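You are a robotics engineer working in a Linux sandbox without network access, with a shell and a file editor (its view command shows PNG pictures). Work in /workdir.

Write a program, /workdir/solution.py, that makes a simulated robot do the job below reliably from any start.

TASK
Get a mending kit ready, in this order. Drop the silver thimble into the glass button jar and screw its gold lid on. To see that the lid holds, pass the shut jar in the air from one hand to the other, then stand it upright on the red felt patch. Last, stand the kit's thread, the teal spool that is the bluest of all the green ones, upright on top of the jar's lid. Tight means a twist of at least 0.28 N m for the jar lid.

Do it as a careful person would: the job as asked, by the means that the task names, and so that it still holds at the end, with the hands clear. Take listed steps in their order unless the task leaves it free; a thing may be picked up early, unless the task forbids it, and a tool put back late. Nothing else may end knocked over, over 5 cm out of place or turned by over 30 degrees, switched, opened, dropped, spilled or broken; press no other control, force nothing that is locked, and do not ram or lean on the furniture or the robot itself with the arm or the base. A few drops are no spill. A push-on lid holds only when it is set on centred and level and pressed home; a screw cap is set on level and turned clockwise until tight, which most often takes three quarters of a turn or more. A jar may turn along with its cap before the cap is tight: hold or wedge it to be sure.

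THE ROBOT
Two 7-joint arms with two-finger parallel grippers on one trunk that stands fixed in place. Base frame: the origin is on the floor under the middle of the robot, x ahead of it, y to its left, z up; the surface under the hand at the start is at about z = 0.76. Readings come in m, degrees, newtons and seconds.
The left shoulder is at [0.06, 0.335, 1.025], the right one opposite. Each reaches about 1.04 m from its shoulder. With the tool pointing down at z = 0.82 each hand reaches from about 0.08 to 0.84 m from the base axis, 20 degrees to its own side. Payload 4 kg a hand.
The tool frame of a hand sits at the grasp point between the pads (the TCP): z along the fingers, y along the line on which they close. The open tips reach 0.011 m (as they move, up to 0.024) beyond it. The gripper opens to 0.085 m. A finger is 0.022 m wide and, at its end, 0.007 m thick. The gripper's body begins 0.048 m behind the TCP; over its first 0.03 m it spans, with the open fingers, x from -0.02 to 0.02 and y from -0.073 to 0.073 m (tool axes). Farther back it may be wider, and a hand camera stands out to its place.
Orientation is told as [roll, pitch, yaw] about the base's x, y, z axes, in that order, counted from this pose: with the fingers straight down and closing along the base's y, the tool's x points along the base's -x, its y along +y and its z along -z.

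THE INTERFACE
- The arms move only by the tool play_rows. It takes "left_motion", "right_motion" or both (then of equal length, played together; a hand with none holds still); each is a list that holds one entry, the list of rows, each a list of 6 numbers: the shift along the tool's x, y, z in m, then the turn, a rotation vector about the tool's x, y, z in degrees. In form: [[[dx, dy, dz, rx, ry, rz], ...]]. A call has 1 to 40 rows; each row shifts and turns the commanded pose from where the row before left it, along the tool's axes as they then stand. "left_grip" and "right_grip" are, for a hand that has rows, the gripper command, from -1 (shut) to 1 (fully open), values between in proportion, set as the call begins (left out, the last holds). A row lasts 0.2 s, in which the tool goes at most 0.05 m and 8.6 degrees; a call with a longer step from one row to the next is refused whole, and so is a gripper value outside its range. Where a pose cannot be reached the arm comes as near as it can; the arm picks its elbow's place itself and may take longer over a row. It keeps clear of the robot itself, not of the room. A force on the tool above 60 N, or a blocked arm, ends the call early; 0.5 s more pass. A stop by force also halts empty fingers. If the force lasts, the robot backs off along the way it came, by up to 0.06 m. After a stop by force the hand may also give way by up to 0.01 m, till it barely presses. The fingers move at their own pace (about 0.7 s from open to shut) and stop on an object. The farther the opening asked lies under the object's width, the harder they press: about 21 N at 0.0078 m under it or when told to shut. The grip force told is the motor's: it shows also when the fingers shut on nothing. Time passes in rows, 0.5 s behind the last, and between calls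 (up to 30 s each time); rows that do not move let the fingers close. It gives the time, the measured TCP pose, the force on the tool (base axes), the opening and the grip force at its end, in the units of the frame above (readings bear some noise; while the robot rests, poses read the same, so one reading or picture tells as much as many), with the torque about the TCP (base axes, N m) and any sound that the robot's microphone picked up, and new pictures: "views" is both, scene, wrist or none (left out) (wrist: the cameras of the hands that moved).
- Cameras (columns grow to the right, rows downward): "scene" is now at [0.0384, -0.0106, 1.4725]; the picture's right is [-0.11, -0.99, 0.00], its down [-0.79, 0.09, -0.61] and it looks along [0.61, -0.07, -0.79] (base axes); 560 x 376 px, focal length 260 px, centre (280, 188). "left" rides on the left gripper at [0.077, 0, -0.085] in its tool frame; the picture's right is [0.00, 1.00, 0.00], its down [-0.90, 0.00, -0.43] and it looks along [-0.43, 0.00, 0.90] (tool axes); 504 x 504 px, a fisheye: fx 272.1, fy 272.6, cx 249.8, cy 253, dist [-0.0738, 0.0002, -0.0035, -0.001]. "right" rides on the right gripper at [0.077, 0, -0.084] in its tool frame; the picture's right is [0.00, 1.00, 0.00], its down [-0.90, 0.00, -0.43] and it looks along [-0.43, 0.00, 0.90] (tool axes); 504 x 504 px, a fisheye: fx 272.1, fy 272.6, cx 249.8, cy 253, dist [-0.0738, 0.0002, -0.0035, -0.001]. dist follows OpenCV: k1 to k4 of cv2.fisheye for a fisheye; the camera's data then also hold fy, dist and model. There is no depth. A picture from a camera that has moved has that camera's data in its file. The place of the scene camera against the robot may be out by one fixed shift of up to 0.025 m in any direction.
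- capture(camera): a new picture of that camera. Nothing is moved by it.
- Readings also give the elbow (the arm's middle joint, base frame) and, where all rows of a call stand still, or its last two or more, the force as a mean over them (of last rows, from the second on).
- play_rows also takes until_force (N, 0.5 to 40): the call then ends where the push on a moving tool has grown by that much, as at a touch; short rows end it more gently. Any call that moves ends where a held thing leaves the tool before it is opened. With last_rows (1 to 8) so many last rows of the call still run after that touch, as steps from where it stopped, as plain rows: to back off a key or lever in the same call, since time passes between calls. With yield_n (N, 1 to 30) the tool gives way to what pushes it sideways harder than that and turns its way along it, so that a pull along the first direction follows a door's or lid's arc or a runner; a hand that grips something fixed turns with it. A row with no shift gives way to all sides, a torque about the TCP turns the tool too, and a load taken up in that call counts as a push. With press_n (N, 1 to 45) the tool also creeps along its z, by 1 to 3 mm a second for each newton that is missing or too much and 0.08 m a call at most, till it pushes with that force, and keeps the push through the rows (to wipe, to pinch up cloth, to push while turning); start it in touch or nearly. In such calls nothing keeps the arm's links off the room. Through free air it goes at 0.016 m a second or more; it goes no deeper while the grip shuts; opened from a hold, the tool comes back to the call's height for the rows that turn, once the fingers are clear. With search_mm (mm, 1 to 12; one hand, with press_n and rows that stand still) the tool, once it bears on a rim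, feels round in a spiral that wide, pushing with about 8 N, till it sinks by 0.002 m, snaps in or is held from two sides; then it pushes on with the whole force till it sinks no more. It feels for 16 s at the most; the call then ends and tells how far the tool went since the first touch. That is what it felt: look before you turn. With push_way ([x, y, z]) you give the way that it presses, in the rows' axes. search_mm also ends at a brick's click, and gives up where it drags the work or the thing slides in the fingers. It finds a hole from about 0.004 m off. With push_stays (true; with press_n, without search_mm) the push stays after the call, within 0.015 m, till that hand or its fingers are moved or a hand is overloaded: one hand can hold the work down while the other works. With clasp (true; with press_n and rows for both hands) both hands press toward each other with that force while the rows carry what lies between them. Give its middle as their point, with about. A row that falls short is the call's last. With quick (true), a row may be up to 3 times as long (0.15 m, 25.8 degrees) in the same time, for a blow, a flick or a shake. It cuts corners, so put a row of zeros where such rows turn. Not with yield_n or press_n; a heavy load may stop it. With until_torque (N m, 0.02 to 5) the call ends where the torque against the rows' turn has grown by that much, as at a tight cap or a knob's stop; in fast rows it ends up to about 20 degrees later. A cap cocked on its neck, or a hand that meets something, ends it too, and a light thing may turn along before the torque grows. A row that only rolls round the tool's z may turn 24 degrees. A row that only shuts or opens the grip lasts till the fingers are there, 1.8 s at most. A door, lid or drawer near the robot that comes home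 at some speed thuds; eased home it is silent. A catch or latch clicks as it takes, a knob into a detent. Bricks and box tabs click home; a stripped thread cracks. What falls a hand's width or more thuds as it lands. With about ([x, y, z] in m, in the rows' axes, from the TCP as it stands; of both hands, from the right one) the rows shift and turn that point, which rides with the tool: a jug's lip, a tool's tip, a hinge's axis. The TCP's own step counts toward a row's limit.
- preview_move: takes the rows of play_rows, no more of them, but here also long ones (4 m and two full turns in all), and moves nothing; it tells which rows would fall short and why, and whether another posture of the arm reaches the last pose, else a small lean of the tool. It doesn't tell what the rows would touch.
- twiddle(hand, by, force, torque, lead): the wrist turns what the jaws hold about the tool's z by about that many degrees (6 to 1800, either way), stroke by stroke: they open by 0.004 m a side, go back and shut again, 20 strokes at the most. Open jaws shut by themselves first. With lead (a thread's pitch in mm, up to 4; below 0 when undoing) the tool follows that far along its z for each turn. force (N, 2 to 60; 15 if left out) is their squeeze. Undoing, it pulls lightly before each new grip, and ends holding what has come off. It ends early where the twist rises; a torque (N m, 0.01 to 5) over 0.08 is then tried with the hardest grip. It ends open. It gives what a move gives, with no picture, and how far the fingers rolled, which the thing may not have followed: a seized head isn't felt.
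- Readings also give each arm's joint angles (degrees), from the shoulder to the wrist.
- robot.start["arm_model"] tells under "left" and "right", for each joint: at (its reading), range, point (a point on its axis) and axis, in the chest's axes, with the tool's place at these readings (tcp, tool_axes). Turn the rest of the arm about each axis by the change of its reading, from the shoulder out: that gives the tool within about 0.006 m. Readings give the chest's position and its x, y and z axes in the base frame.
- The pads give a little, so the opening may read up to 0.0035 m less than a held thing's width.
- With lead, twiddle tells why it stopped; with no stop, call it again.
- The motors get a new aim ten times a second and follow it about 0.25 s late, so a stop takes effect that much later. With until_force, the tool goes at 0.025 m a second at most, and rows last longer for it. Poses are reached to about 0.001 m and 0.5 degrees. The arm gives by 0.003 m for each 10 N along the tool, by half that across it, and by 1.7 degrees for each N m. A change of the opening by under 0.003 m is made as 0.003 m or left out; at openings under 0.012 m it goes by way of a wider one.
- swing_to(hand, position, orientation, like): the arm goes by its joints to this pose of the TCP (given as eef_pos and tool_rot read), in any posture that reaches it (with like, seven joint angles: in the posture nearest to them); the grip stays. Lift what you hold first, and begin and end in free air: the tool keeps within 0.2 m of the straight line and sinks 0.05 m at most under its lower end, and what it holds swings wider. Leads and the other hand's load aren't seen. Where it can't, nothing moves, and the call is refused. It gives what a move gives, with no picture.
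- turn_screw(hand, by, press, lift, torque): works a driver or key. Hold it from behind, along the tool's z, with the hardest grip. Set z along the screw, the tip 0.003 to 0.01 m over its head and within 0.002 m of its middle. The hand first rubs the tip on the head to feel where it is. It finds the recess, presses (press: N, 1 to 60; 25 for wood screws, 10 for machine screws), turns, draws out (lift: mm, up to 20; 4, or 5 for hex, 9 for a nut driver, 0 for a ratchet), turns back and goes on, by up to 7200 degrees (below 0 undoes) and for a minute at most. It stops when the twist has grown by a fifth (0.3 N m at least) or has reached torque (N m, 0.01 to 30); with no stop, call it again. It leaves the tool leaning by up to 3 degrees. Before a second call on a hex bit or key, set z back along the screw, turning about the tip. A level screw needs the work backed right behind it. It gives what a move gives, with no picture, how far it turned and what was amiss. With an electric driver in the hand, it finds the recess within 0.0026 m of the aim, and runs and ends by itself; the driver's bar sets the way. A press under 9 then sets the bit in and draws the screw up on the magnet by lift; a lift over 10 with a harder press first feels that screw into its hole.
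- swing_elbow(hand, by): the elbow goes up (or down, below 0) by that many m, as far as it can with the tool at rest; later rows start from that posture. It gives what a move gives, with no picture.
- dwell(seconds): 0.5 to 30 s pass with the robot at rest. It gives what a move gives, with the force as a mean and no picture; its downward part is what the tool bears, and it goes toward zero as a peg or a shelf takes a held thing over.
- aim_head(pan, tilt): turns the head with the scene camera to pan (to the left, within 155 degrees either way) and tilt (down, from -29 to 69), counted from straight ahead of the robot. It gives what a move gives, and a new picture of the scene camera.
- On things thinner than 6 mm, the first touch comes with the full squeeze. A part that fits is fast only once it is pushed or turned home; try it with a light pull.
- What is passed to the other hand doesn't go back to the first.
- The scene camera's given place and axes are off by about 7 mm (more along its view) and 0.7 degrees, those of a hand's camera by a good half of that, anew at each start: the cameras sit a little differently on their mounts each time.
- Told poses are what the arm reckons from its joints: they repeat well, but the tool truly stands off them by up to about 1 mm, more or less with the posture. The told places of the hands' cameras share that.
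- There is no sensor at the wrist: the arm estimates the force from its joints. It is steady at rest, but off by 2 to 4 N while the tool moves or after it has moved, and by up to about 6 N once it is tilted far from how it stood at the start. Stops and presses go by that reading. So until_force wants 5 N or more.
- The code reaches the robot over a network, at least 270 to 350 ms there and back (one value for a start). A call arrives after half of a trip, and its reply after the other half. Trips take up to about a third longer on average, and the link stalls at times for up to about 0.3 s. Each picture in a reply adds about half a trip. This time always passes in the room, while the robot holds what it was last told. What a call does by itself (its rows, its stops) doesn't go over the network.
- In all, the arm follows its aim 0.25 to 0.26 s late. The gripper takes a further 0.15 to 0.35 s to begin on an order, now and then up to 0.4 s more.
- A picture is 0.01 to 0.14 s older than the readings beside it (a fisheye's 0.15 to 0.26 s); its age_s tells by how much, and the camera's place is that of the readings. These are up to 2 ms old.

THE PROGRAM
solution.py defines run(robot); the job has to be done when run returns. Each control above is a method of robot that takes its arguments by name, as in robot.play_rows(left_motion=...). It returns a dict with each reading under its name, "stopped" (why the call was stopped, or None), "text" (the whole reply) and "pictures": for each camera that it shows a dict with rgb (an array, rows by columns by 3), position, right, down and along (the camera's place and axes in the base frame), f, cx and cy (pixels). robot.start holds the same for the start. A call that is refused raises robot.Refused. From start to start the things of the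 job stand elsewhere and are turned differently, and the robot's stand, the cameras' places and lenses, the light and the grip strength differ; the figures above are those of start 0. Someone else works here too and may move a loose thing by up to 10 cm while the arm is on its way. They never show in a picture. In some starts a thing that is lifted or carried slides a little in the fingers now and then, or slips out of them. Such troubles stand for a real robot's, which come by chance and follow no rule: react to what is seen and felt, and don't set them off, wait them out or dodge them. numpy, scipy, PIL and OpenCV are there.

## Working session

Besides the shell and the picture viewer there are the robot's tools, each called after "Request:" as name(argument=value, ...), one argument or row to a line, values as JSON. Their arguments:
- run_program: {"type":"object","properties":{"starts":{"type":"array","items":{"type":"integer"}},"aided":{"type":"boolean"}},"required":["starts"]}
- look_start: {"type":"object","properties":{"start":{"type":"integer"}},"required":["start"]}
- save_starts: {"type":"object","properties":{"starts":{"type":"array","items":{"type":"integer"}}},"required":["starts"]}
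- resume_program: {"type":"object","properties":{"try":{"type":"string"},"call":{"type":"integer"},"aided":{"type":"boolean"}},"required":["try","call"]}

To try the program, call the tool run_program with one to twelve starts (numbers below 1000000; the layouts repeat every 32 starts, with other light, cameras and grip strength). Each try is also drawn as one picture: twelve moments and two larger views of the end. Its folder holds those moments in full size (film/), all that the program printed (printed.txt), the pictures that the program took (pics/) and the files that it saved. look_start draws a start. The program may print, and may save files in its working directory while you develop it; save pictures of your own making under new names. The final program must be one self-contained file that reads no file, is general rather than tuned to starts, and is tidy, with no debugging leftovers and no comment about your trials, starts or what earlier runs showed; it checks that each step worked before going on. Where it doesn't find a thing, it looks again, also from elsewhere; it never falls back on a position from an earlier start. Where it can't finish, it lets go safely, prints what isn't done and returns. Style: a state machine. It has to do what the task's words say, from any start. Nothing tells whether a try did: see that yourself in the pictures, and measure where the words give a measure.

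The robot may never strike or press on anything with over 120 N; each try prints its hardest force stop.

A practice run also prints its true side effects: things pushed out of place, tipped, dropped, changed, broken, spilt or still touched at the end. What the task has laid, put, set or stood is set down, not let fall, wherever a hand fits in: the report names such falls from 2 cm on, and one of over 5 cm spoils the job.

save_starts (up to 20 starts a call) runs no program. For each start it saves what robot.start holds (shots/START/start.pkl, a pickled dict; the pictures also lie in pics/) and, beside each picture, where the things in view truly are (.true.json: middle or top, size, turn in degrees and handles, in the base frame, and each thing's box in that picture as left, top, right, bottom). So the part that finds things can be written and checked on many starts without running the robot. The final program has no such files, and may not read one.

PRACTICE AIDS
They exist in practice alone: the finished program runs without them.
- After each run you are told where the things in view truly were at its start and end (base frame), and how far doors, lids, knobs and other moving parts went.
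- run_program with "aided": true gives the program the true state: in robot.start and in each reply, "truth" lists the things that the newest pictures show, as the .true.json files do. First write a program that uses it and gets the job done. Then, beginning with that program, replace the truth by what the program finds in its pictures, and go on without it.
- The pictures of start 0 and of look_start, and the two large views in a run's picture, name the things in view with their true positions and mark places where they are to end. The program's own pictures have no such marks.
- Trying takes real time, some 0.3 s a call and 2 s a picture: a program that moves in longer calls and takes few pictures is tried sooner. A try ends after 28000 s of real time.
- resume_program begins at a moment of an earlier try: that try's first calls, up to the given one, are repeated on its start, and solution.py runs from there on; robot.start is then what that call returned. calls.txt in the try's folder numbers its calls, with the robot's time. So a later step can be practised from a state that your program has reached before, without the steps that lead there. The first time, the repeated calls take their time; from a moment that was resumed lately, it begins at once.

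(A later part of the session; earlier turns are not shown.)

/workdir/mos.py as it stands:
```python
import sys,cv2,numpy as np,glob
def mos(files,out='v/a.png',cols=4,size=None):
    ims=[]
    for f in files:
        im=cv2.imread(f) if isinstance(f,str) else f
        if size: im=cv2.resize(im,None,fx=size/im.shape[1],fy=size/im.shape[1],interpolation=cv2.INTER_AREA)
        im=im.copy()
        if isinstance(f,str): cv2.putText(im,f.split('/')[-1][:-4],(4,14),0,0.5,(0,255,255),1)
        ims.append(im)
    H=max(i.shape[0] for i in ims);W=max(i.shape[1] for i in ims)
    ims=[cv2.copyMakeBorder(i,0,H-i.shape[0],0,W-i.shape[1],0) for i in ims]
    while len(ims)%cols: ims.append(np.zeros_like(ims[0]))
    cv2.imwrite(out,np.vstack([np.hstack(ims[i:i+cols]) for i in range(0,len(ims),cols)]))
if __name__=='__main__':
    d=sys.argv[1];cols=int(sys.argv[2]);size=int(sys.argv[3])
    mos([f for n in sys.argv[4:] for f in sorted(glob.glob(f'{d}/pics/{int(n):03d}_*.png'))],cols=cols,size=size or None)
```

Request:
run_program(
  starts=[81,82,83,84,85,86,87,88],
)

```text
start 81: the program ran to its end; ended at 341 s after 158 calls; force stops 0; side effects: none; picture: runs/020_start81/film.png
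truly, at the start (base frame, m): thimble middle [0.563, -0.185, 0.771], turned -147.0 degrees; button jar middle [0.584, 0.102, 0.809], turned 87.0 degrees; felt patch middle [0.416, 0.166, 0.761], turned 108.0 degrees; thread spool middle [0.858, -0.011, 0.778], turned 31.0 degrees; jar lid middle [0.47, -0.25, 0.767], turned -90.0 degrees; button middle [0.572, 0.109, 0.769], turned -153.0 degrees; button middle [0.572, 0.096, 0.766], turned 127.0 degrees; button middle [0.583, 0.088, 0.769], turned -113.0 degrees; button middle [0.596, 0.108, 0.769], turned -73.0 degrees; moss green thread spool middle [0.668, 0.128, 0.775], turned 34.0 degrees; forest green thread spool middle [0.696, 0.145, 0.775], turned 33.0 degrees; lint roller middle [0.719, 0.246, 0.785], turned 1.0 degrees; button middle [0.647, -0.262, 0.766], turned -90.0 degrees; forest green thread spool middle [0.701, 0.044, 0.775], turned 33.0 degrees; button middle [0.658, -0.289, 0.766], turned -40.0 degrees; forest green thread spool middle [0.728, 0.058, 0.775], turned 33.0 degrees
truly, at the end (base frame, m): thimble middle [0.414, 0.166, 0.785], turned -115.0 degrees; button jar middle [0.415, 0.166, 0.812], turned 57.0 degrees; felt patch middle [0.416, 0.166, 0.761], turned 108.0 degrees; thread spool middle [0.415, 0.166, 0.892], turned -37.0 degrees; jar lid middle [0.415, 0.166, 0.857], turned -5.0 degrees; stitch length dial middle [0.744, 0.501, 0.978], turned to -20.0 degrees (shut -60.0, open 60.0); stitch pattern dial middle [0.744, 0.501, 0.895], turned to -60.0 degrees (shut -60.0, open 60.0); tailors chalk middle [0.652, -0.42, 0.763], turned -70.0 degrees; button middle [0.649, -0.337, 0.766], turned 10.0 degrees; handwheel middle [0.805, 0.431, 0.975], turned to -0.0 degrees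 (shut 0.0, open 360.0); bobbin winder lever middle [0.787, 0.542, 1.043], slid to 0.0 (shut 0.0, open 0.02); felt patch middle [0.671, 0.335, 0.761], turned -85.0 degrees; button middle [0.658, -0.289, 0.766], turned -40.0 degrees; button middle [0.674, -0.312, 0.766], turned 110.0 degrees; button tray middle [0.67, -0.3, 0.769], turned -87.0 degrees; button middle [0.692, -0.338, 0.766], turned 160.0 degrees
truly, parts that move: stitch length dial turns from -60 (shut) to 60 (open) degrees: -20 at the start, -20 to -20 on the way, -20 at the end; stitch pattern dial turns from -60 (shut) to 60 (open) degrees: -60 at the start, -60 to -60 on the way, -60 at the end; bobbin winder shaft turns from 0 (shut) to 360 (open) degrees: 0 at the start, 0 to 0 on the way, 0 at the end; handwheel turns from 0 (shut) to 360 (open) degrees: -0 at the start, -0 to -0 on the way, -0 at the end; power switch slides from 0 (shut) to 22 (open) mm: 0 at the start, 0 to 0 on the way, 0 at the end; speed slider slides from 0 (shut) to 40 (open) mm: 0 at the start, 0 to 0 on the way, 0 at the end; bobbin winder lever slides from 0 (shut) to 20 (open) mm: 0 at the start, 0 to 0 on the way, 0 at the end; snap press lever turns from 0 (shut) to 32 (open) degrees: -0 at the start, -0 to -0 on the way, -0 at the end
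drop_thimble: the thimble slipped out of the fingers
The lid is tight at 0.45 N m.
The mending kit is ready.

start 82: the program ran to its end; ended at 343 s after 158 calls; force stops 0; side effects: none; picture: runs/020_start82/film.png
truly, at the start (base frame, m): thimble middle [0.606, -0.122, 0.771], turned 14.0 degrees; button jar middle [0.422, 0.116, 0.809], turned -141.0 degrees; felt patch middle [0.396, 0.319, 0.761], turned 83.0 degrees; thread spool middle [0.858, -0.011, 0.778], turned 31.0 degrees; jar lid middle [0.47, -0.25, 0.767], turned -90.0 degrees; button middle [0.409, 0.121, 0.769], turned 59.0 degrees; button middle [0.433, 0.125, 0.769], turned 19.0 degrees; button middle [0.424, 0.102, 0.769], turned -21.0 degrees
truly, at the end (base frame, m): thimble middle [0.402, 0.319, 0.785], turned 42.0 degrees; button jar middle [0.397, 0.321, 0.812], turned -124.0 degrees; felt patch middle [0.395, 0.319, 0.761], turned 83.0 degrees; thread spool middle [0.397, 0.322, 0.892], turned -23.0 degrees; jar lid middle [0.397, 0.321, 0.857], turned 5.0 degrees; stitch length dial middle [0.744, 0.501, 0.978], turned to -20.0 degrees (shut -60.0, open 60.0); button middle [0.404, 0.333, 0.772], turned 37.0 degrees; button middle [0.411, 0.32, 0.769], turned -83.0 degrees; button middle [0.39, 0.334, 0.769], turned -42.0 degrees; button middle [0.403, 0.309, 0.772], turned -3.0 degrees; button middle [0.383, 0.322, 0.772], turned 78.0 degrees; stitch pattern dial middle [0.744, 0.501, 0.895], turned to -60.0 degrees (shut -60.0, open 60.0); button middle [0.39, 0.31, 0.769], turned -123.0 degrees; tailors chalk middle [0.652, -0.42, 0.763], turned -70.0 degrees; button middle [0.649, -0.337, 0.766], turned 10.0 degrees; handwheel middle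 [0.805, 0.431, 0.975], turned to -0.0 degrees (shut 0.0, open 360.0)
truly, parts that move: stitch length dial turns from -60 (shut) to 60 (open) degrees: -20 at the start, -20 to -20 on the way, -20 at the end; stitch pattern dial turns from -60 (shut) to 60 (open) degrees: -60 at the start, -60 to -60 on the way, -60 at the end; bobbin winder shaft turns from 0 (shut) to 360 (open) degrees: 0 at the start, 0 to 0 on the way, 0 at the end; handwheel turns from 0 (shut) to 360 (open) degrees: -0 at the start, -0 to -0 on the way, -0 at the end; bobbin winder lever slides from 0 (shut) to 20 (open) mm: 0 at the start, 0 to 0 on the way, 0 at the end; power switch slides from 0 (shut) to 22 (open) mm: 0 at the start, 0 to 0 on the way, 0 at the end; speed slider slides from 0 (shut) to 40 (open) mm: 0 at the start, 0 to 0 on the way, 0 at the end; snap press lever turns from 0 (shut) to 32 (open) degrees: -0 at the start, -0 to -0 on the way, -0 at the end
The lid is tight at 0.72 N m.
The mending kit is ready.

start 83: the program ran to its end; ended at 433 s after 192 calls; force stops 0; side effects: none; picture: runs/020_start83/film.png
truly, at the start (base frame, m): thimble middle [0.385, -0.147, 0.771], turned 163.0 degrees; button jar middle [0.452, -0.05, 0.809], turned 29.0 degrees; felt patch middle [0.409, 0.223, 0.761], turned 14.0 degrees; thread spool middle [0.858, -0.011, 0.778], turned 31.0 degrees; jar lid middle [0.47, -0.25, 0.767], turned -90.0 degrees; button middle [0.44, -0.057, 0.769], turned -171.0 degrees; button middle [0.464, -0.057, 0.769], turned -131.0 degrees; button middle [0.452, -0.036, 0.769], turned 149.0 degrees; button middle [0.647, -0.262, 0.766], turned -90.0 degrees; button middle [0.658, -0.289, 0.766], turned -40.0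 degrees; button middle [0.649, -0.337, 0.766], turned 10.0 degrees; button tray middle [0.67, -0.3, 0.769], turned -87.0 degrees; button middle [0.689, -0.266, 0.766], turned 60.0 degrees; button middle [0.674, -0.312, 0.766], turned 110.0 degrees
truly, at the end (base frame, m): thimble middle [0.404, 0.216, 0.785], turned 169.0 degrees; button jar middle [0.412, 0.222, 0.812], turned 20.0 degrees; felt patch middle [0.409, 0.223, 0.761], turned 14.0 degrees; thread spool middle [0.412, 0.221, 0.892], turned -2.0 degrees; jar lid middle [0.412, 0.222, 0.857], turned -14.0 degrees; stitch length dial middle [0.744, 0.501, 0.978], turned to -20.0 degrees (shut -60.0, open 60.0); stitch pattern dial middle [0.744, 0.501, 0.895], turned to -60.0 degrees (shut -60.0, open 60.0); tailors chalk middle [0.652, -0.42, 0.763], turned -70.0 degrees; button middle [0.649, -0.337, 0.766], turned 10.0 degrees; handwheel middle [0.805, 0.431, 0.975], turned to -0.0 degrees (shut 0.0, open 360.0); button middle [0.41, 0.233, 0.772], turned 139.0 degrees; button middle [0.426, 0.227, 0.769], turned 20.0 degrees; button middle [0.402, 0.231, 0.769], turned 60.0 degrees; felt patch middle [0.671, 0.335, 0.761], turned -85.0 degrees; button middle [0.658, -0.289, 0.766], turned -40.0 degrees; button middle [0.674, -0.312, 0.766], turned 110.0 degrees
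truly, parts that move: stitch length dial turns from -60 (shut) to 60 (open) degrees: -20 at the start, -20 to -20 on the way, -20 at the end; stitch pattern dial turns from -60 (shut) to 60 (open) degrees: -60 at the start, -60 to -60 on the way, -60 at the end; bobbin winder shaft turns from 0 (shut) to 360 (open) degrees: 0 at the start, 0 to 0 on the way, 0 at the end; handwheel turns from 0 (shut) to 360 (open) degrees: -0 at the start, -0 to -0 on the way, -0 at the end; bobbin winder lever slides from 0 (shut) to 20 (open) mm: 0 at the start, 0 to 0 on the way, 0 at the end; power switch slides from 0 (shut) to 22 (open) mm: 0 at the start, 0 to 0 on the way, 0 at the end; speed slider slides from 0 (shut) to 40 (open) mm: 0 at the start, 0 to 0 on the way, 0 at the end; snap press lever turns from 0 (shut) to 32 (open) degrees: -0 at the start, -0 to -0 on the way, -0 at the end
The lid is tight at 0.58 N m.
pass_jar: the jar slipped out of the fingers
stand_spool: the spool slipped out of the fingers
The mending kit is ready.

start 84: the program ran to its end; ended at 299 s after 141 calls; force stops 0; side effects: none; picture: runs/020_start84/film.png
truly, at the start (base frame, m): thimble middle [0.647, 0.078, 0.771], turned -136.0 degrees; button jar middle [0.631, -0.05, 0.809], turned -151.0 degrees; felt patch middle [0.428, 0.04, 0.761], turned -21.0 degrees; thread spool middle [0.908, -0.011, 0.778], turned 31.0 degrees; jar lid middle [0.52, -0.25, 0.767], turned -90.0 degrees; moss green thread spool middle [0.718, 0.128, 0.775], turned 34.0 degrees; lint roller middle [0.769, 0.246, 0.785], turned 1.0 degrees
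truly, at the end (base frame, m): thimble middle [0.43, 0.041, 0.785], turned 158.0 degrees; button jar middle [0.429, 0.042, 0.812], turned 154.0 degrees; felt patch middle [0.428, 0.04, 0.761], turned -21.0 degrees; thread spool middle [0.429, 0.043, 0.892], turned -50.0 degrees; jar lid middle [0.429, 0.042, 0.857], turned -9.0 degrees; stitch length dial middle [0.794, 0.501, 0.978], turned to -20.0 degrees (shut -60.0, open 60.0); tailors chalk middle [0.702, -0.42, 0.763], turned -70.0 degrees; stitch pattern dial middle [0.794, 0.501, 0.895], turned to -60.0 degrees (shut -60.0, open 60.0); button middle [0.699, -0.337, 0.766], turned 10.0 degrees; felt patch middle [0.721, 0.335, 0.761], turned -85.0 degrees; button middle [0.708, -0.289, 0.766], turned -40.0 degrees; handwheel middle [0.855, 0.431, 0.975], turned to -0.0 degrees (shut 0.0, open 360.0); button middle [0.724, -0.312, 0.766], turned 110.0 degrees; button middle [0.697, -0.262, 0.766], turned -90.0 degrees; button tray middle [0.72, -0.3, 0.769], turned -87.0 degrees; button middle [0.742, -0.338, 0.766], turned 160.0 degrees
truly, parts that move: stitch length dial turns from -60 (shut) to 60 (open) degrees: -20 at the start, -20 to -20 on the way, -20 at the end; stitch pattern dial turns from -60 (shut) to 60 (open) degrees: -60 at the start, -60 to -60 on the way, -60 at the end; bobbin winder shaft turns from 0 (shut) to 360 (open) degrees: 0 at the start, 0 to 0 on the way, 0 at the end; power switch slides from 0 (shut) to 22 (open) mm: 0 at the start, 0 to 0 on the way, 0 at the end; bobbin winder lever slides from 0 (shut) to 20 (open) mm: 0 at the start, 0 to 0 on the way, 0 at the end; handwheel turns from 0 (shut) to 360 (open) degrees: -0 at the start, -0 to -0 on the way, -0 at the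 end; accessory drawer slides from 0 (shut) to 65 (open) mm: 0 at the start, 0 to 0 on the way, 0 at the end; snap press lever turns from 0 (shut) to 32 (open) degrees: -0 at the start, -0 to -0 on the way, -0 at the end
The lid is tight at 0.50 N m.
The mending kit is ready.

start 85: the program ran to its end; ended at 364 s after 169 calls; force stops 0; side effects: none; picture: runs/020_start85/film.png
truly, at the start (base frame, m): thimble middle [0.59, 0.283, 0.771], turned -28.0 degrees; button jar middle [0.501, -0.033, 0.809], turned 39.0 degrees; felt patch middle [0.439, 0.486, 0.761], turned -119.0 degrees; thread spool middle [0.858, 0.089, 0.778], turned 31.0 degrees; jar lid middle [0.47, -0.15, 0.767], turned -90.0 degrees; button middle [0.49, -0.042, 0.769], turned -161.0 degrees; button middle [0.499, -0.019, 0.769], turned 159.0 degrees; button middle [0.514, -0.038, 0.769], turned -121.0 degrees
truly, at the end (base frame, m): thimble middle [0.448, 0.496, 0.785], turned -36.0 degrees; button jar middle [0.433, 0.488, 0.812], turned 66.0 degrees; felt patch middle [0.439, 0.486, 0.761], turned -119.0 degrees; thread spool middle [0.433, 0.487, 0.892], turned 169.0 degrees; jar lid middle [0.433, 0.488, 0.857], turned 36.0 degrees; button middle [0.447, 0.491, 0.772], turned -94.0 degrees; button middle [0.428, 0.476, 0.772], turned -134.0 degrees; button middle [0.441, 0.478, 0.769], turned 146.0 degrees; button middle [0.425, 0.5, 0.772], turned -173.0 degrees; button middle [0.439, 0.501, 0.769], turned 66.0 degrees; button middle [0.42, 0.487, 0.769], turned 106.0 degrees; stitch length dial middle [0.744, 0.601, 0.978], turned to -20.0 degrees (shut -60.0, open 60.0); felt patch middle [0.671, 0.435, 0.761], turned -85.0 degrees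; tailors chalk middle [0.652, -0.32, 0.763], turned -70.0 degrees; lint roller middle [0.719, 0.346, 0.785], turned 1.0 degrees; handwheel middle [0.805, 0.531, 0.975], turned to -0.0 degrees (shut 0.0, open 360.0)
truly, parts that move: stitch length dial turns from -60 (shut) to 60 (open) degrees: -20 at the start, -20 to -20 on the way, -20 at the end; handwheel turns from 0 (shut) to 360 (open) degrees: -0 at the start, -0 to -0 on the way, -0 at the end; stitch pattern dial turns from -60 (shut) to 60 (open) degrees: -60 at the start, -60 to -60 on the way, -60 at the end; bobbin winder shaft turns from 0 (shut) to 360 (open) degrees: 0 at the start, 0 to 0 on the way, 0 at the end; bobbin winder lever slides from 0 (shut) to 20 (open) mm: 0 at the start, 0 to 0 on the way, 0 at the end; power switch slides from 0 (shut) to 22 (open) mm: 0 at the start, 0 to 0 on the way, 0 at the end; lint roller drum turns from 0 (shut) to 360 (open) degrees: 0 at the start, 0 to 0 on the way, 0 at the end
drop_thimble: the thimble slipped out of the fingers
The lid is tight at 0.66 N m.
fetch_spool: the spool slipped out of the fingers
The mending kit is ready.

start 86: the program ran to its end; ended at 312 s after 143 calls; force stops 0; side effects: none; picture: runs/020_start86/film.png
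truly, at the start (base frame, m): thimble middle [0.458, 0.096, 0.771], turned -178.0 degrees; button jar middle [0.427, 0.028, 0.809], turned -143.0 degrees; felt patch middle [0.434, 0.34, 0.761], turned 170.0 degrees; thread spool middle [0.858, 0.039, 0.778], turned 31.0 degrees; jar lid middle [0.47, -0.2, 0.767], turned -90.0 degrees; button middle [0.438, 0.036, 0.769], turned 17.0 degrees; button middle [0.414, 0.033, 0.769], turned 57.0 degrees; button middle [0.44, 0.022, 0.766], turned -103.0 degrees; button middle [0.429, 0.014, 0.769], turned -23.0 degrees; button middle [0.416, 0.02, 0.766], turned -143.0 degrees; moss green thread spool middle [0.668, 0.178, 0.775], turned 34.0 degrees; forest green thread spool middle [0.696, 0.195, 0.775], turned 33.0 degrees; button middle [0.647, -0.212, 0.766], turned -90.0 degrees; lint roller middle [0.719, 0.296, 0.785], turned 1.0 degrees; button middle [0.658, -0.239, 0.766], turned -40.0 degrees; forest green thread spool middle [0.701, 0.094, 0.775], turned 33.0 degrees
truly, at the end (base frame, m): thimble middle [0.421, 0.355, 0.783], turned -157.0 degrees; button jar middle [0.434, 0.341, 0.812], turned -118.0 degrees; felt patch middle [0.434, 0.34, 0.761], turned 170.0 degrees; thread spool middle [0.436, 0.341, 0.892], turned -13.0 degrees; jar lid middle [0.434, 0.341, 0.857], turned 7.0 degrees; button middle [0.44, 0.353, 0.772], turned 42.0 degrees; button middle [0.448, 0.341, 0.769], turned -77.0 degrees; button middle [0.427, 0.352, 0.769], turned -38.0 degrees; button middle [0.441, 0.329, 0.772], turned 3.0 degrees; button middle [0.42, 0.34, 0.772], turned 82.0 degrees; button middle [0.428, 0.328, 0.769], turned -118.0 degrees; stitch length dial middle [0.744, 0.551, 0.978], turned to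 -20.0 degrees (shut -60.0, open 60.0); tailors chalk middle [0.652, -0.37, 0.763], turned -70.0 degrees; handwheel middle [0.805, 0.481, 0.975], turned to -0.0 degrees (shut 0.0, open 360.0); felt patch middle [0.671, 0.385, 0.761], turned -85.0 degrees; button middle [0.649, -0.287, 0.766], turned 10.0 degrees
truly, parts that move: stitch length dial turns from -60 (shut) to 60 (open) degrees: -20 at the start, -20 to -20 on the way, -20 at the end; stitch pattern dial turns from -60 (shut) to 60 (open) degrees: -60 at the start, -60 to -60 on the way, -60 at the end; handwheel turns from 0 (shut) to 360 (open) degrees: -0 at the start, -0 to -0 on the way, -0 at the end; bobbin winder shaft turns from 0 (shut) to 360 (open) degrees: 0 at the start, 0 to 0 on the way, 0 at the end; power switch slides from 0 (shut) to 22 (open) mm: 0 at the start, 0 to 0 on the way, 0 at the end; speed slider slides from 0 (shut) to 40 (open) mm: 0 at the start, 0 to 0 on the way, 0 at the end; lint roller drum turns from 0 (shut) to 360 (open) degrees: 0 at the start, 0 to 0 on the way, 0 at the end; snap press lever turns from 0 (shut) to 32 (open) degrees: -0 at the start, -0 to -0 on the way, -0 at the end
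The lid is tight at 1.07 N m.
The mending kit is ready.

start 87: the program ran to its end; ended at 318 s after 155 calls; force stops 0; side effects: none; picture: runs/020_start87/film.png
truly, at the start (base frame, m): thimble middle [0.503, 0.056, 0.771], turned 148.0 degrees; button jar middle [0.383, -0.114, 0.809], turned 138.0 degrees; felt patch middle [0.384, 0.079, 0.761], turned 149.0 degrees; thread spool middle [0.858, 0.039, 0.778], turned 31.0 degrees; jar lid middle [0.47, -0.2, 0.767], turned -90.0 degrees; button middle [0.393, -0.123, 0.769], turned -62.0 degrees; button middle [0.38, -0.128, 0.766], turned 178.0 degrees; button middle [0.37, -0.118, 0.769], turned -102.0 degrees; button middle [0.649, -0.287, 0.766], turned 10.0 degrees; button middle [0.396, -0.11, 0.766], turned -142.0 degrees; button middle [0.386, -0.101, 0.769], turned -22.0 degrees; button middle [0.647, -0.212, 0.766], turned -90.0 degrees; button middle [0.658, -0.239, 0.766], turned -40.0 degrees; button middle [0.373, -0.105, 0.766], turned 138.0 degrees; tailors chalk middle [0.652, -0.37, 0.763], turned -70.0 degrees; button tray middle [0.67, -0.25, 0.769], turned -87.0 degrees
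truly, at the end (base frame, m): thimble middle [0.38, 0.082, 0.785], turned 115.0 degrees; button jar middle [0.385, 0.081, 0.812], turned 126.0 degrees; felt patch middle [0.384, 0.079, 0.761], turned 149.0 degrees; thread spool middle [0.386, 0.079, 0.892], turned -43.0 degrees; jar lid middle [0.385, 0.081, 0.857], turned -33.0 degrees; stitch length dial middle [0.744, 0.551, 0.978], turned to -20.0 degrees (shut -60.0, open 60.0); tailors chalk middle [0.652, -0.37, 0.763], turned -70.0 degrees; felt patch middle [0.671, 0.385, 0.761], turned -85.0 degrees; handwheel middle [0.805, 0.481, 0.975], turned to -0.0 degrees (shut 0.0, open 360.0); button middle [0.649, -0.287, 0.766], turned 10.0 degrees; lint roller middle [0.719, 0.296, 0.785], turned 1.0 degrees; button middle [0.692, -0.288, 0.766], turned 160.0 degrees; button middle [0.674, -0.262, 0.766], turned 110.0 degrees; button middle [0.658, -0.239, 0.766], turned -40.0 degrees; button tray middle [0.67, -0.25, 0.769], turned -87.0 degrees; button middle [0.647, -0.212, 0.766], turned -90.0 degrees
truly, parts that move: stitch length dial turns from -60 (shut) to 60 (open) degrees: -20 at the start, -20 to -20 on the way, -20 at the end; stitch pattern dial turns from -60 (shut) to 60 (open) degrees: -60 at the start, -60 to -60 on the way, -60 at the end; handwheel turns from 0 (shut) to 360 (open) degrees: -0 at the start, -0 to -0 on the way, -0 at the end; bobbin winder shaft turns from 0 (shut) to 360 (open) degrees: 0 at the start, 0 to 0 on the way, 0 at the end; bobbin winder lever slides from 0 (shut) to 20 (open) mm: 0 at the start, 0 to 0 on the way, 0 at the end; power switch slides from 0 (shut) to 22 (open) mm: 0 at the start, 0 to 0 on the way, 0 at the end; snap press lever turns from 0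 (shut) to 32 (open) degrees: -0 at the start, -0 to -0 on the way, -0 at the end
The lid is tight at 0.62 N m.
The mending kit is ready.

start 88: the program ran to its end; ended at 308 s after 142 calls; force stops 0; side effects: none; picture: runs/020_start88/film.png
truly, at the start (base frame, m): thimble middle [0.345, 0.027, 0.771], turned -118.0 degrees; button jar middle [0.541, -0.016, 0.809], turned 12.0 degrees; felt patch middle [0.499, 0.444, 0.761], turned 109.0 degrees; thread spool middle [0.808, 0.089, 0.778], turned 31.0 degrees; jar lid middle [0.42, -0.15, 0.767], turned -90.0 degrees; button middle [0.527, -0.019, 0.769], turned 172.0 degrees; button middle [0.55, -0.026, 0.769], turned -148.0 degrees; button middle [0.532, -0.006, 0.766], turned 52.0 degrees; button middle [0.545, -0.003, 0.769], turned 132.0 degrees; button middle [0.597, -0.162, 0.766], turned -90.0 degrees; button middle [0.608, -0.189, 0.766], turned -40.0 degrees; button middle [0.599, -0.237, 0.766], turned 10.0 degrees; button tray middle [0.62, -0.2, 0.769], turned -87.0 degrees; button middle [0.639, -0.166, 0.766], turned 60.0 degrees; button middle [0.624, -0.212, 0.766], turned 110.0 degrees; button middle [0.642, -0.238, 0.766], turned 160.0 degrees
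truly, at the end (base frame, m): thimble middle [0.495, 0.448, 0.785], turned -83.0 degrees; button jar middle [0.497, 0.447, 0.812], turned 35.0 degrees; felt patch middle [0.499, 0.444, 0.761], turned 109.0 degrees; thread spool middle [0.499, 0.445, 0.892], turned 16.0 degrees; jar lid middle [0.497, 0.447, 0.857], turned 36.0 degrees; button middle [0.486, 0.439, 0.772], turned -165.0 degrees; button middle [0.51, 0.44, 0.772], turned -125.0 degrees; button middle [0.496, 0.461, 0.772], turned 155.0 degrees; button middle [0.499, 0.433, 0.769], turned 115.0 degrees; button middle [0.485, 0.453, 0.769], turned 75.0 degrees; button middle [0.509, 0.455, 0.769], turned 35.0 degrees; stitch length dial middle [0.694, 0.601, 0.978], turned to -20.0 degrees (shut -60.0, open 60.0); handwheel middle [0.755, 0.531, 0.975], turned to -0.0 degrees (shut 0.0, open 360.0); felt patch middle [0.621, 0.435, 0.761], turned -85.0 degrees; lint roller middle [0.669, 0.346, 0.785], turned 1.0 degrees; tailors chalk middle [0.602, -0.319, 0.763], turned -70.0 degrees
truly, parts that move: stitch length dial turns from -60 (shut) to 60 (open) degrees: -20 at the start, -20 to -20 on the way, -20 at the end; handwheel turns from 0 (shut) to 360 (open) degrees: -0 at the start, -0 to -0 on the way, -0 at the end; stitch pattern dial turns from -60 (shut) to 60 (open) degrees: -60 at the start, -60 to -60 on the way, -60 at the end; bobbin winder lever slides from 0 (shut) to 20 (open) mm: 0 at the start, 0 to 0 on the way, 0 at the end; power switch slides from 0 (shut) to 22 (open) mm: 0 at the start, 0 to 0 on the way, 0 at the end; lint roller drum turns from 0 (shut) to 360 (open) degrees: 0 at the start, 0 to 0 on the way, 0 at the end
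The lid is tight at 0.44 N m.
The mending kit is ready.
```

```bash
cd /workdir && python3 - <<'E'
import glob,cv2
from mos import mos
ims=[]
for s in range(69,89):
    fs=sorted(glob.glob(f'runs/0[12][09]_start{s}/pics/*_left.png'))
    im=cv2.imread(fs[-1])[10:330,130:370][::-1,::-1].copy();cv2.putText(im,str(s),(6,30),0,1,(0,255,255),2);ims.append(im)
mos(ims,cols=7,size=180)
E
cmp solution.py runs/018_start57/solution.py && cmp solution.py runs/020_start88/solution.py && echo same; grep -nE "open\(|truth|DEBUG|pickle|json|import os" solution.py; cat runs/01[89]_*/printed.txt runs/020_*/printed.txt | grep -v "tight at" | sort | uniq -c;  cat runs/01[89]_*/printed.txt runs/020_*/printed.txt | grep -o "[0-9.]* N m" | sort -n | sed -n '1p;$p'
```

```text
same
     32 The mending kit is ready.
      2 drop_thimble: the thimble slipped out of the fingers
      2 fetch_spool: the spool slipped out of the fingers
      1 pass_jar: the jar slipped out of the fingers
      1 seat_lid: the lid slipped out of the fingers
      3 stand_spool: the spool slipped out of the fingers
      1 take_spool: the spool slipped out of the fingers
0.32 N m
1.28 N m
```

View /workdir/v/a.png

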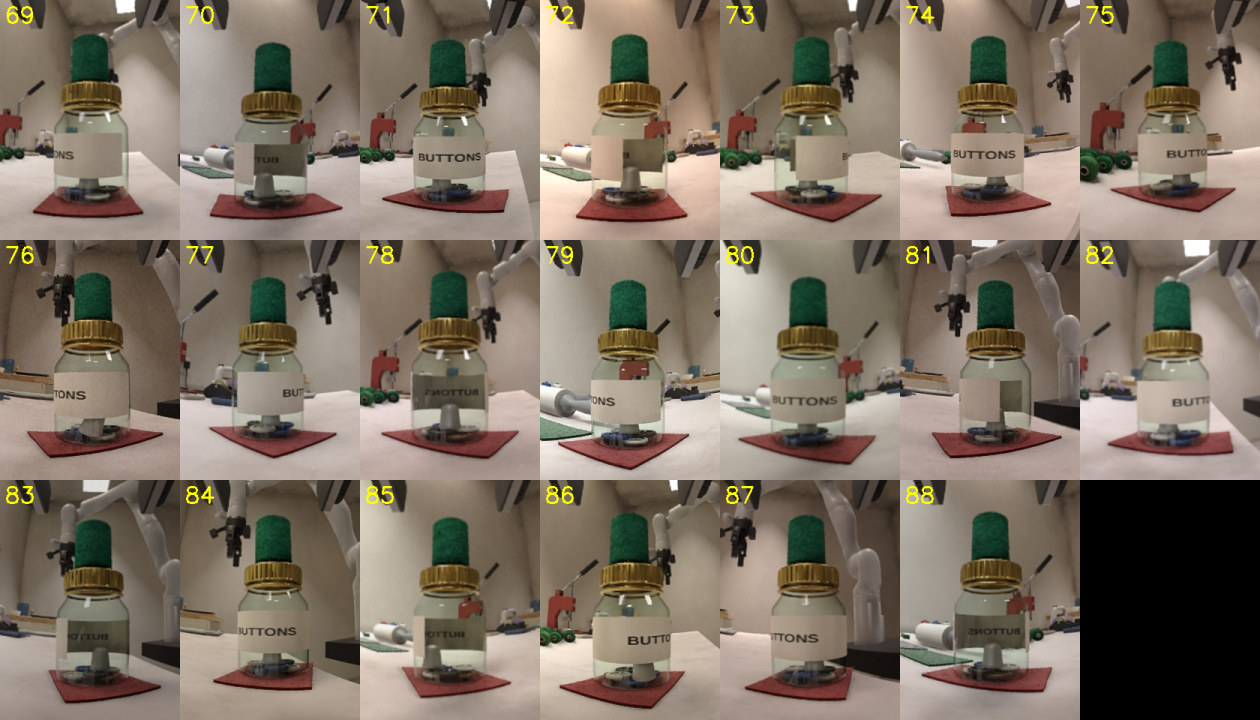

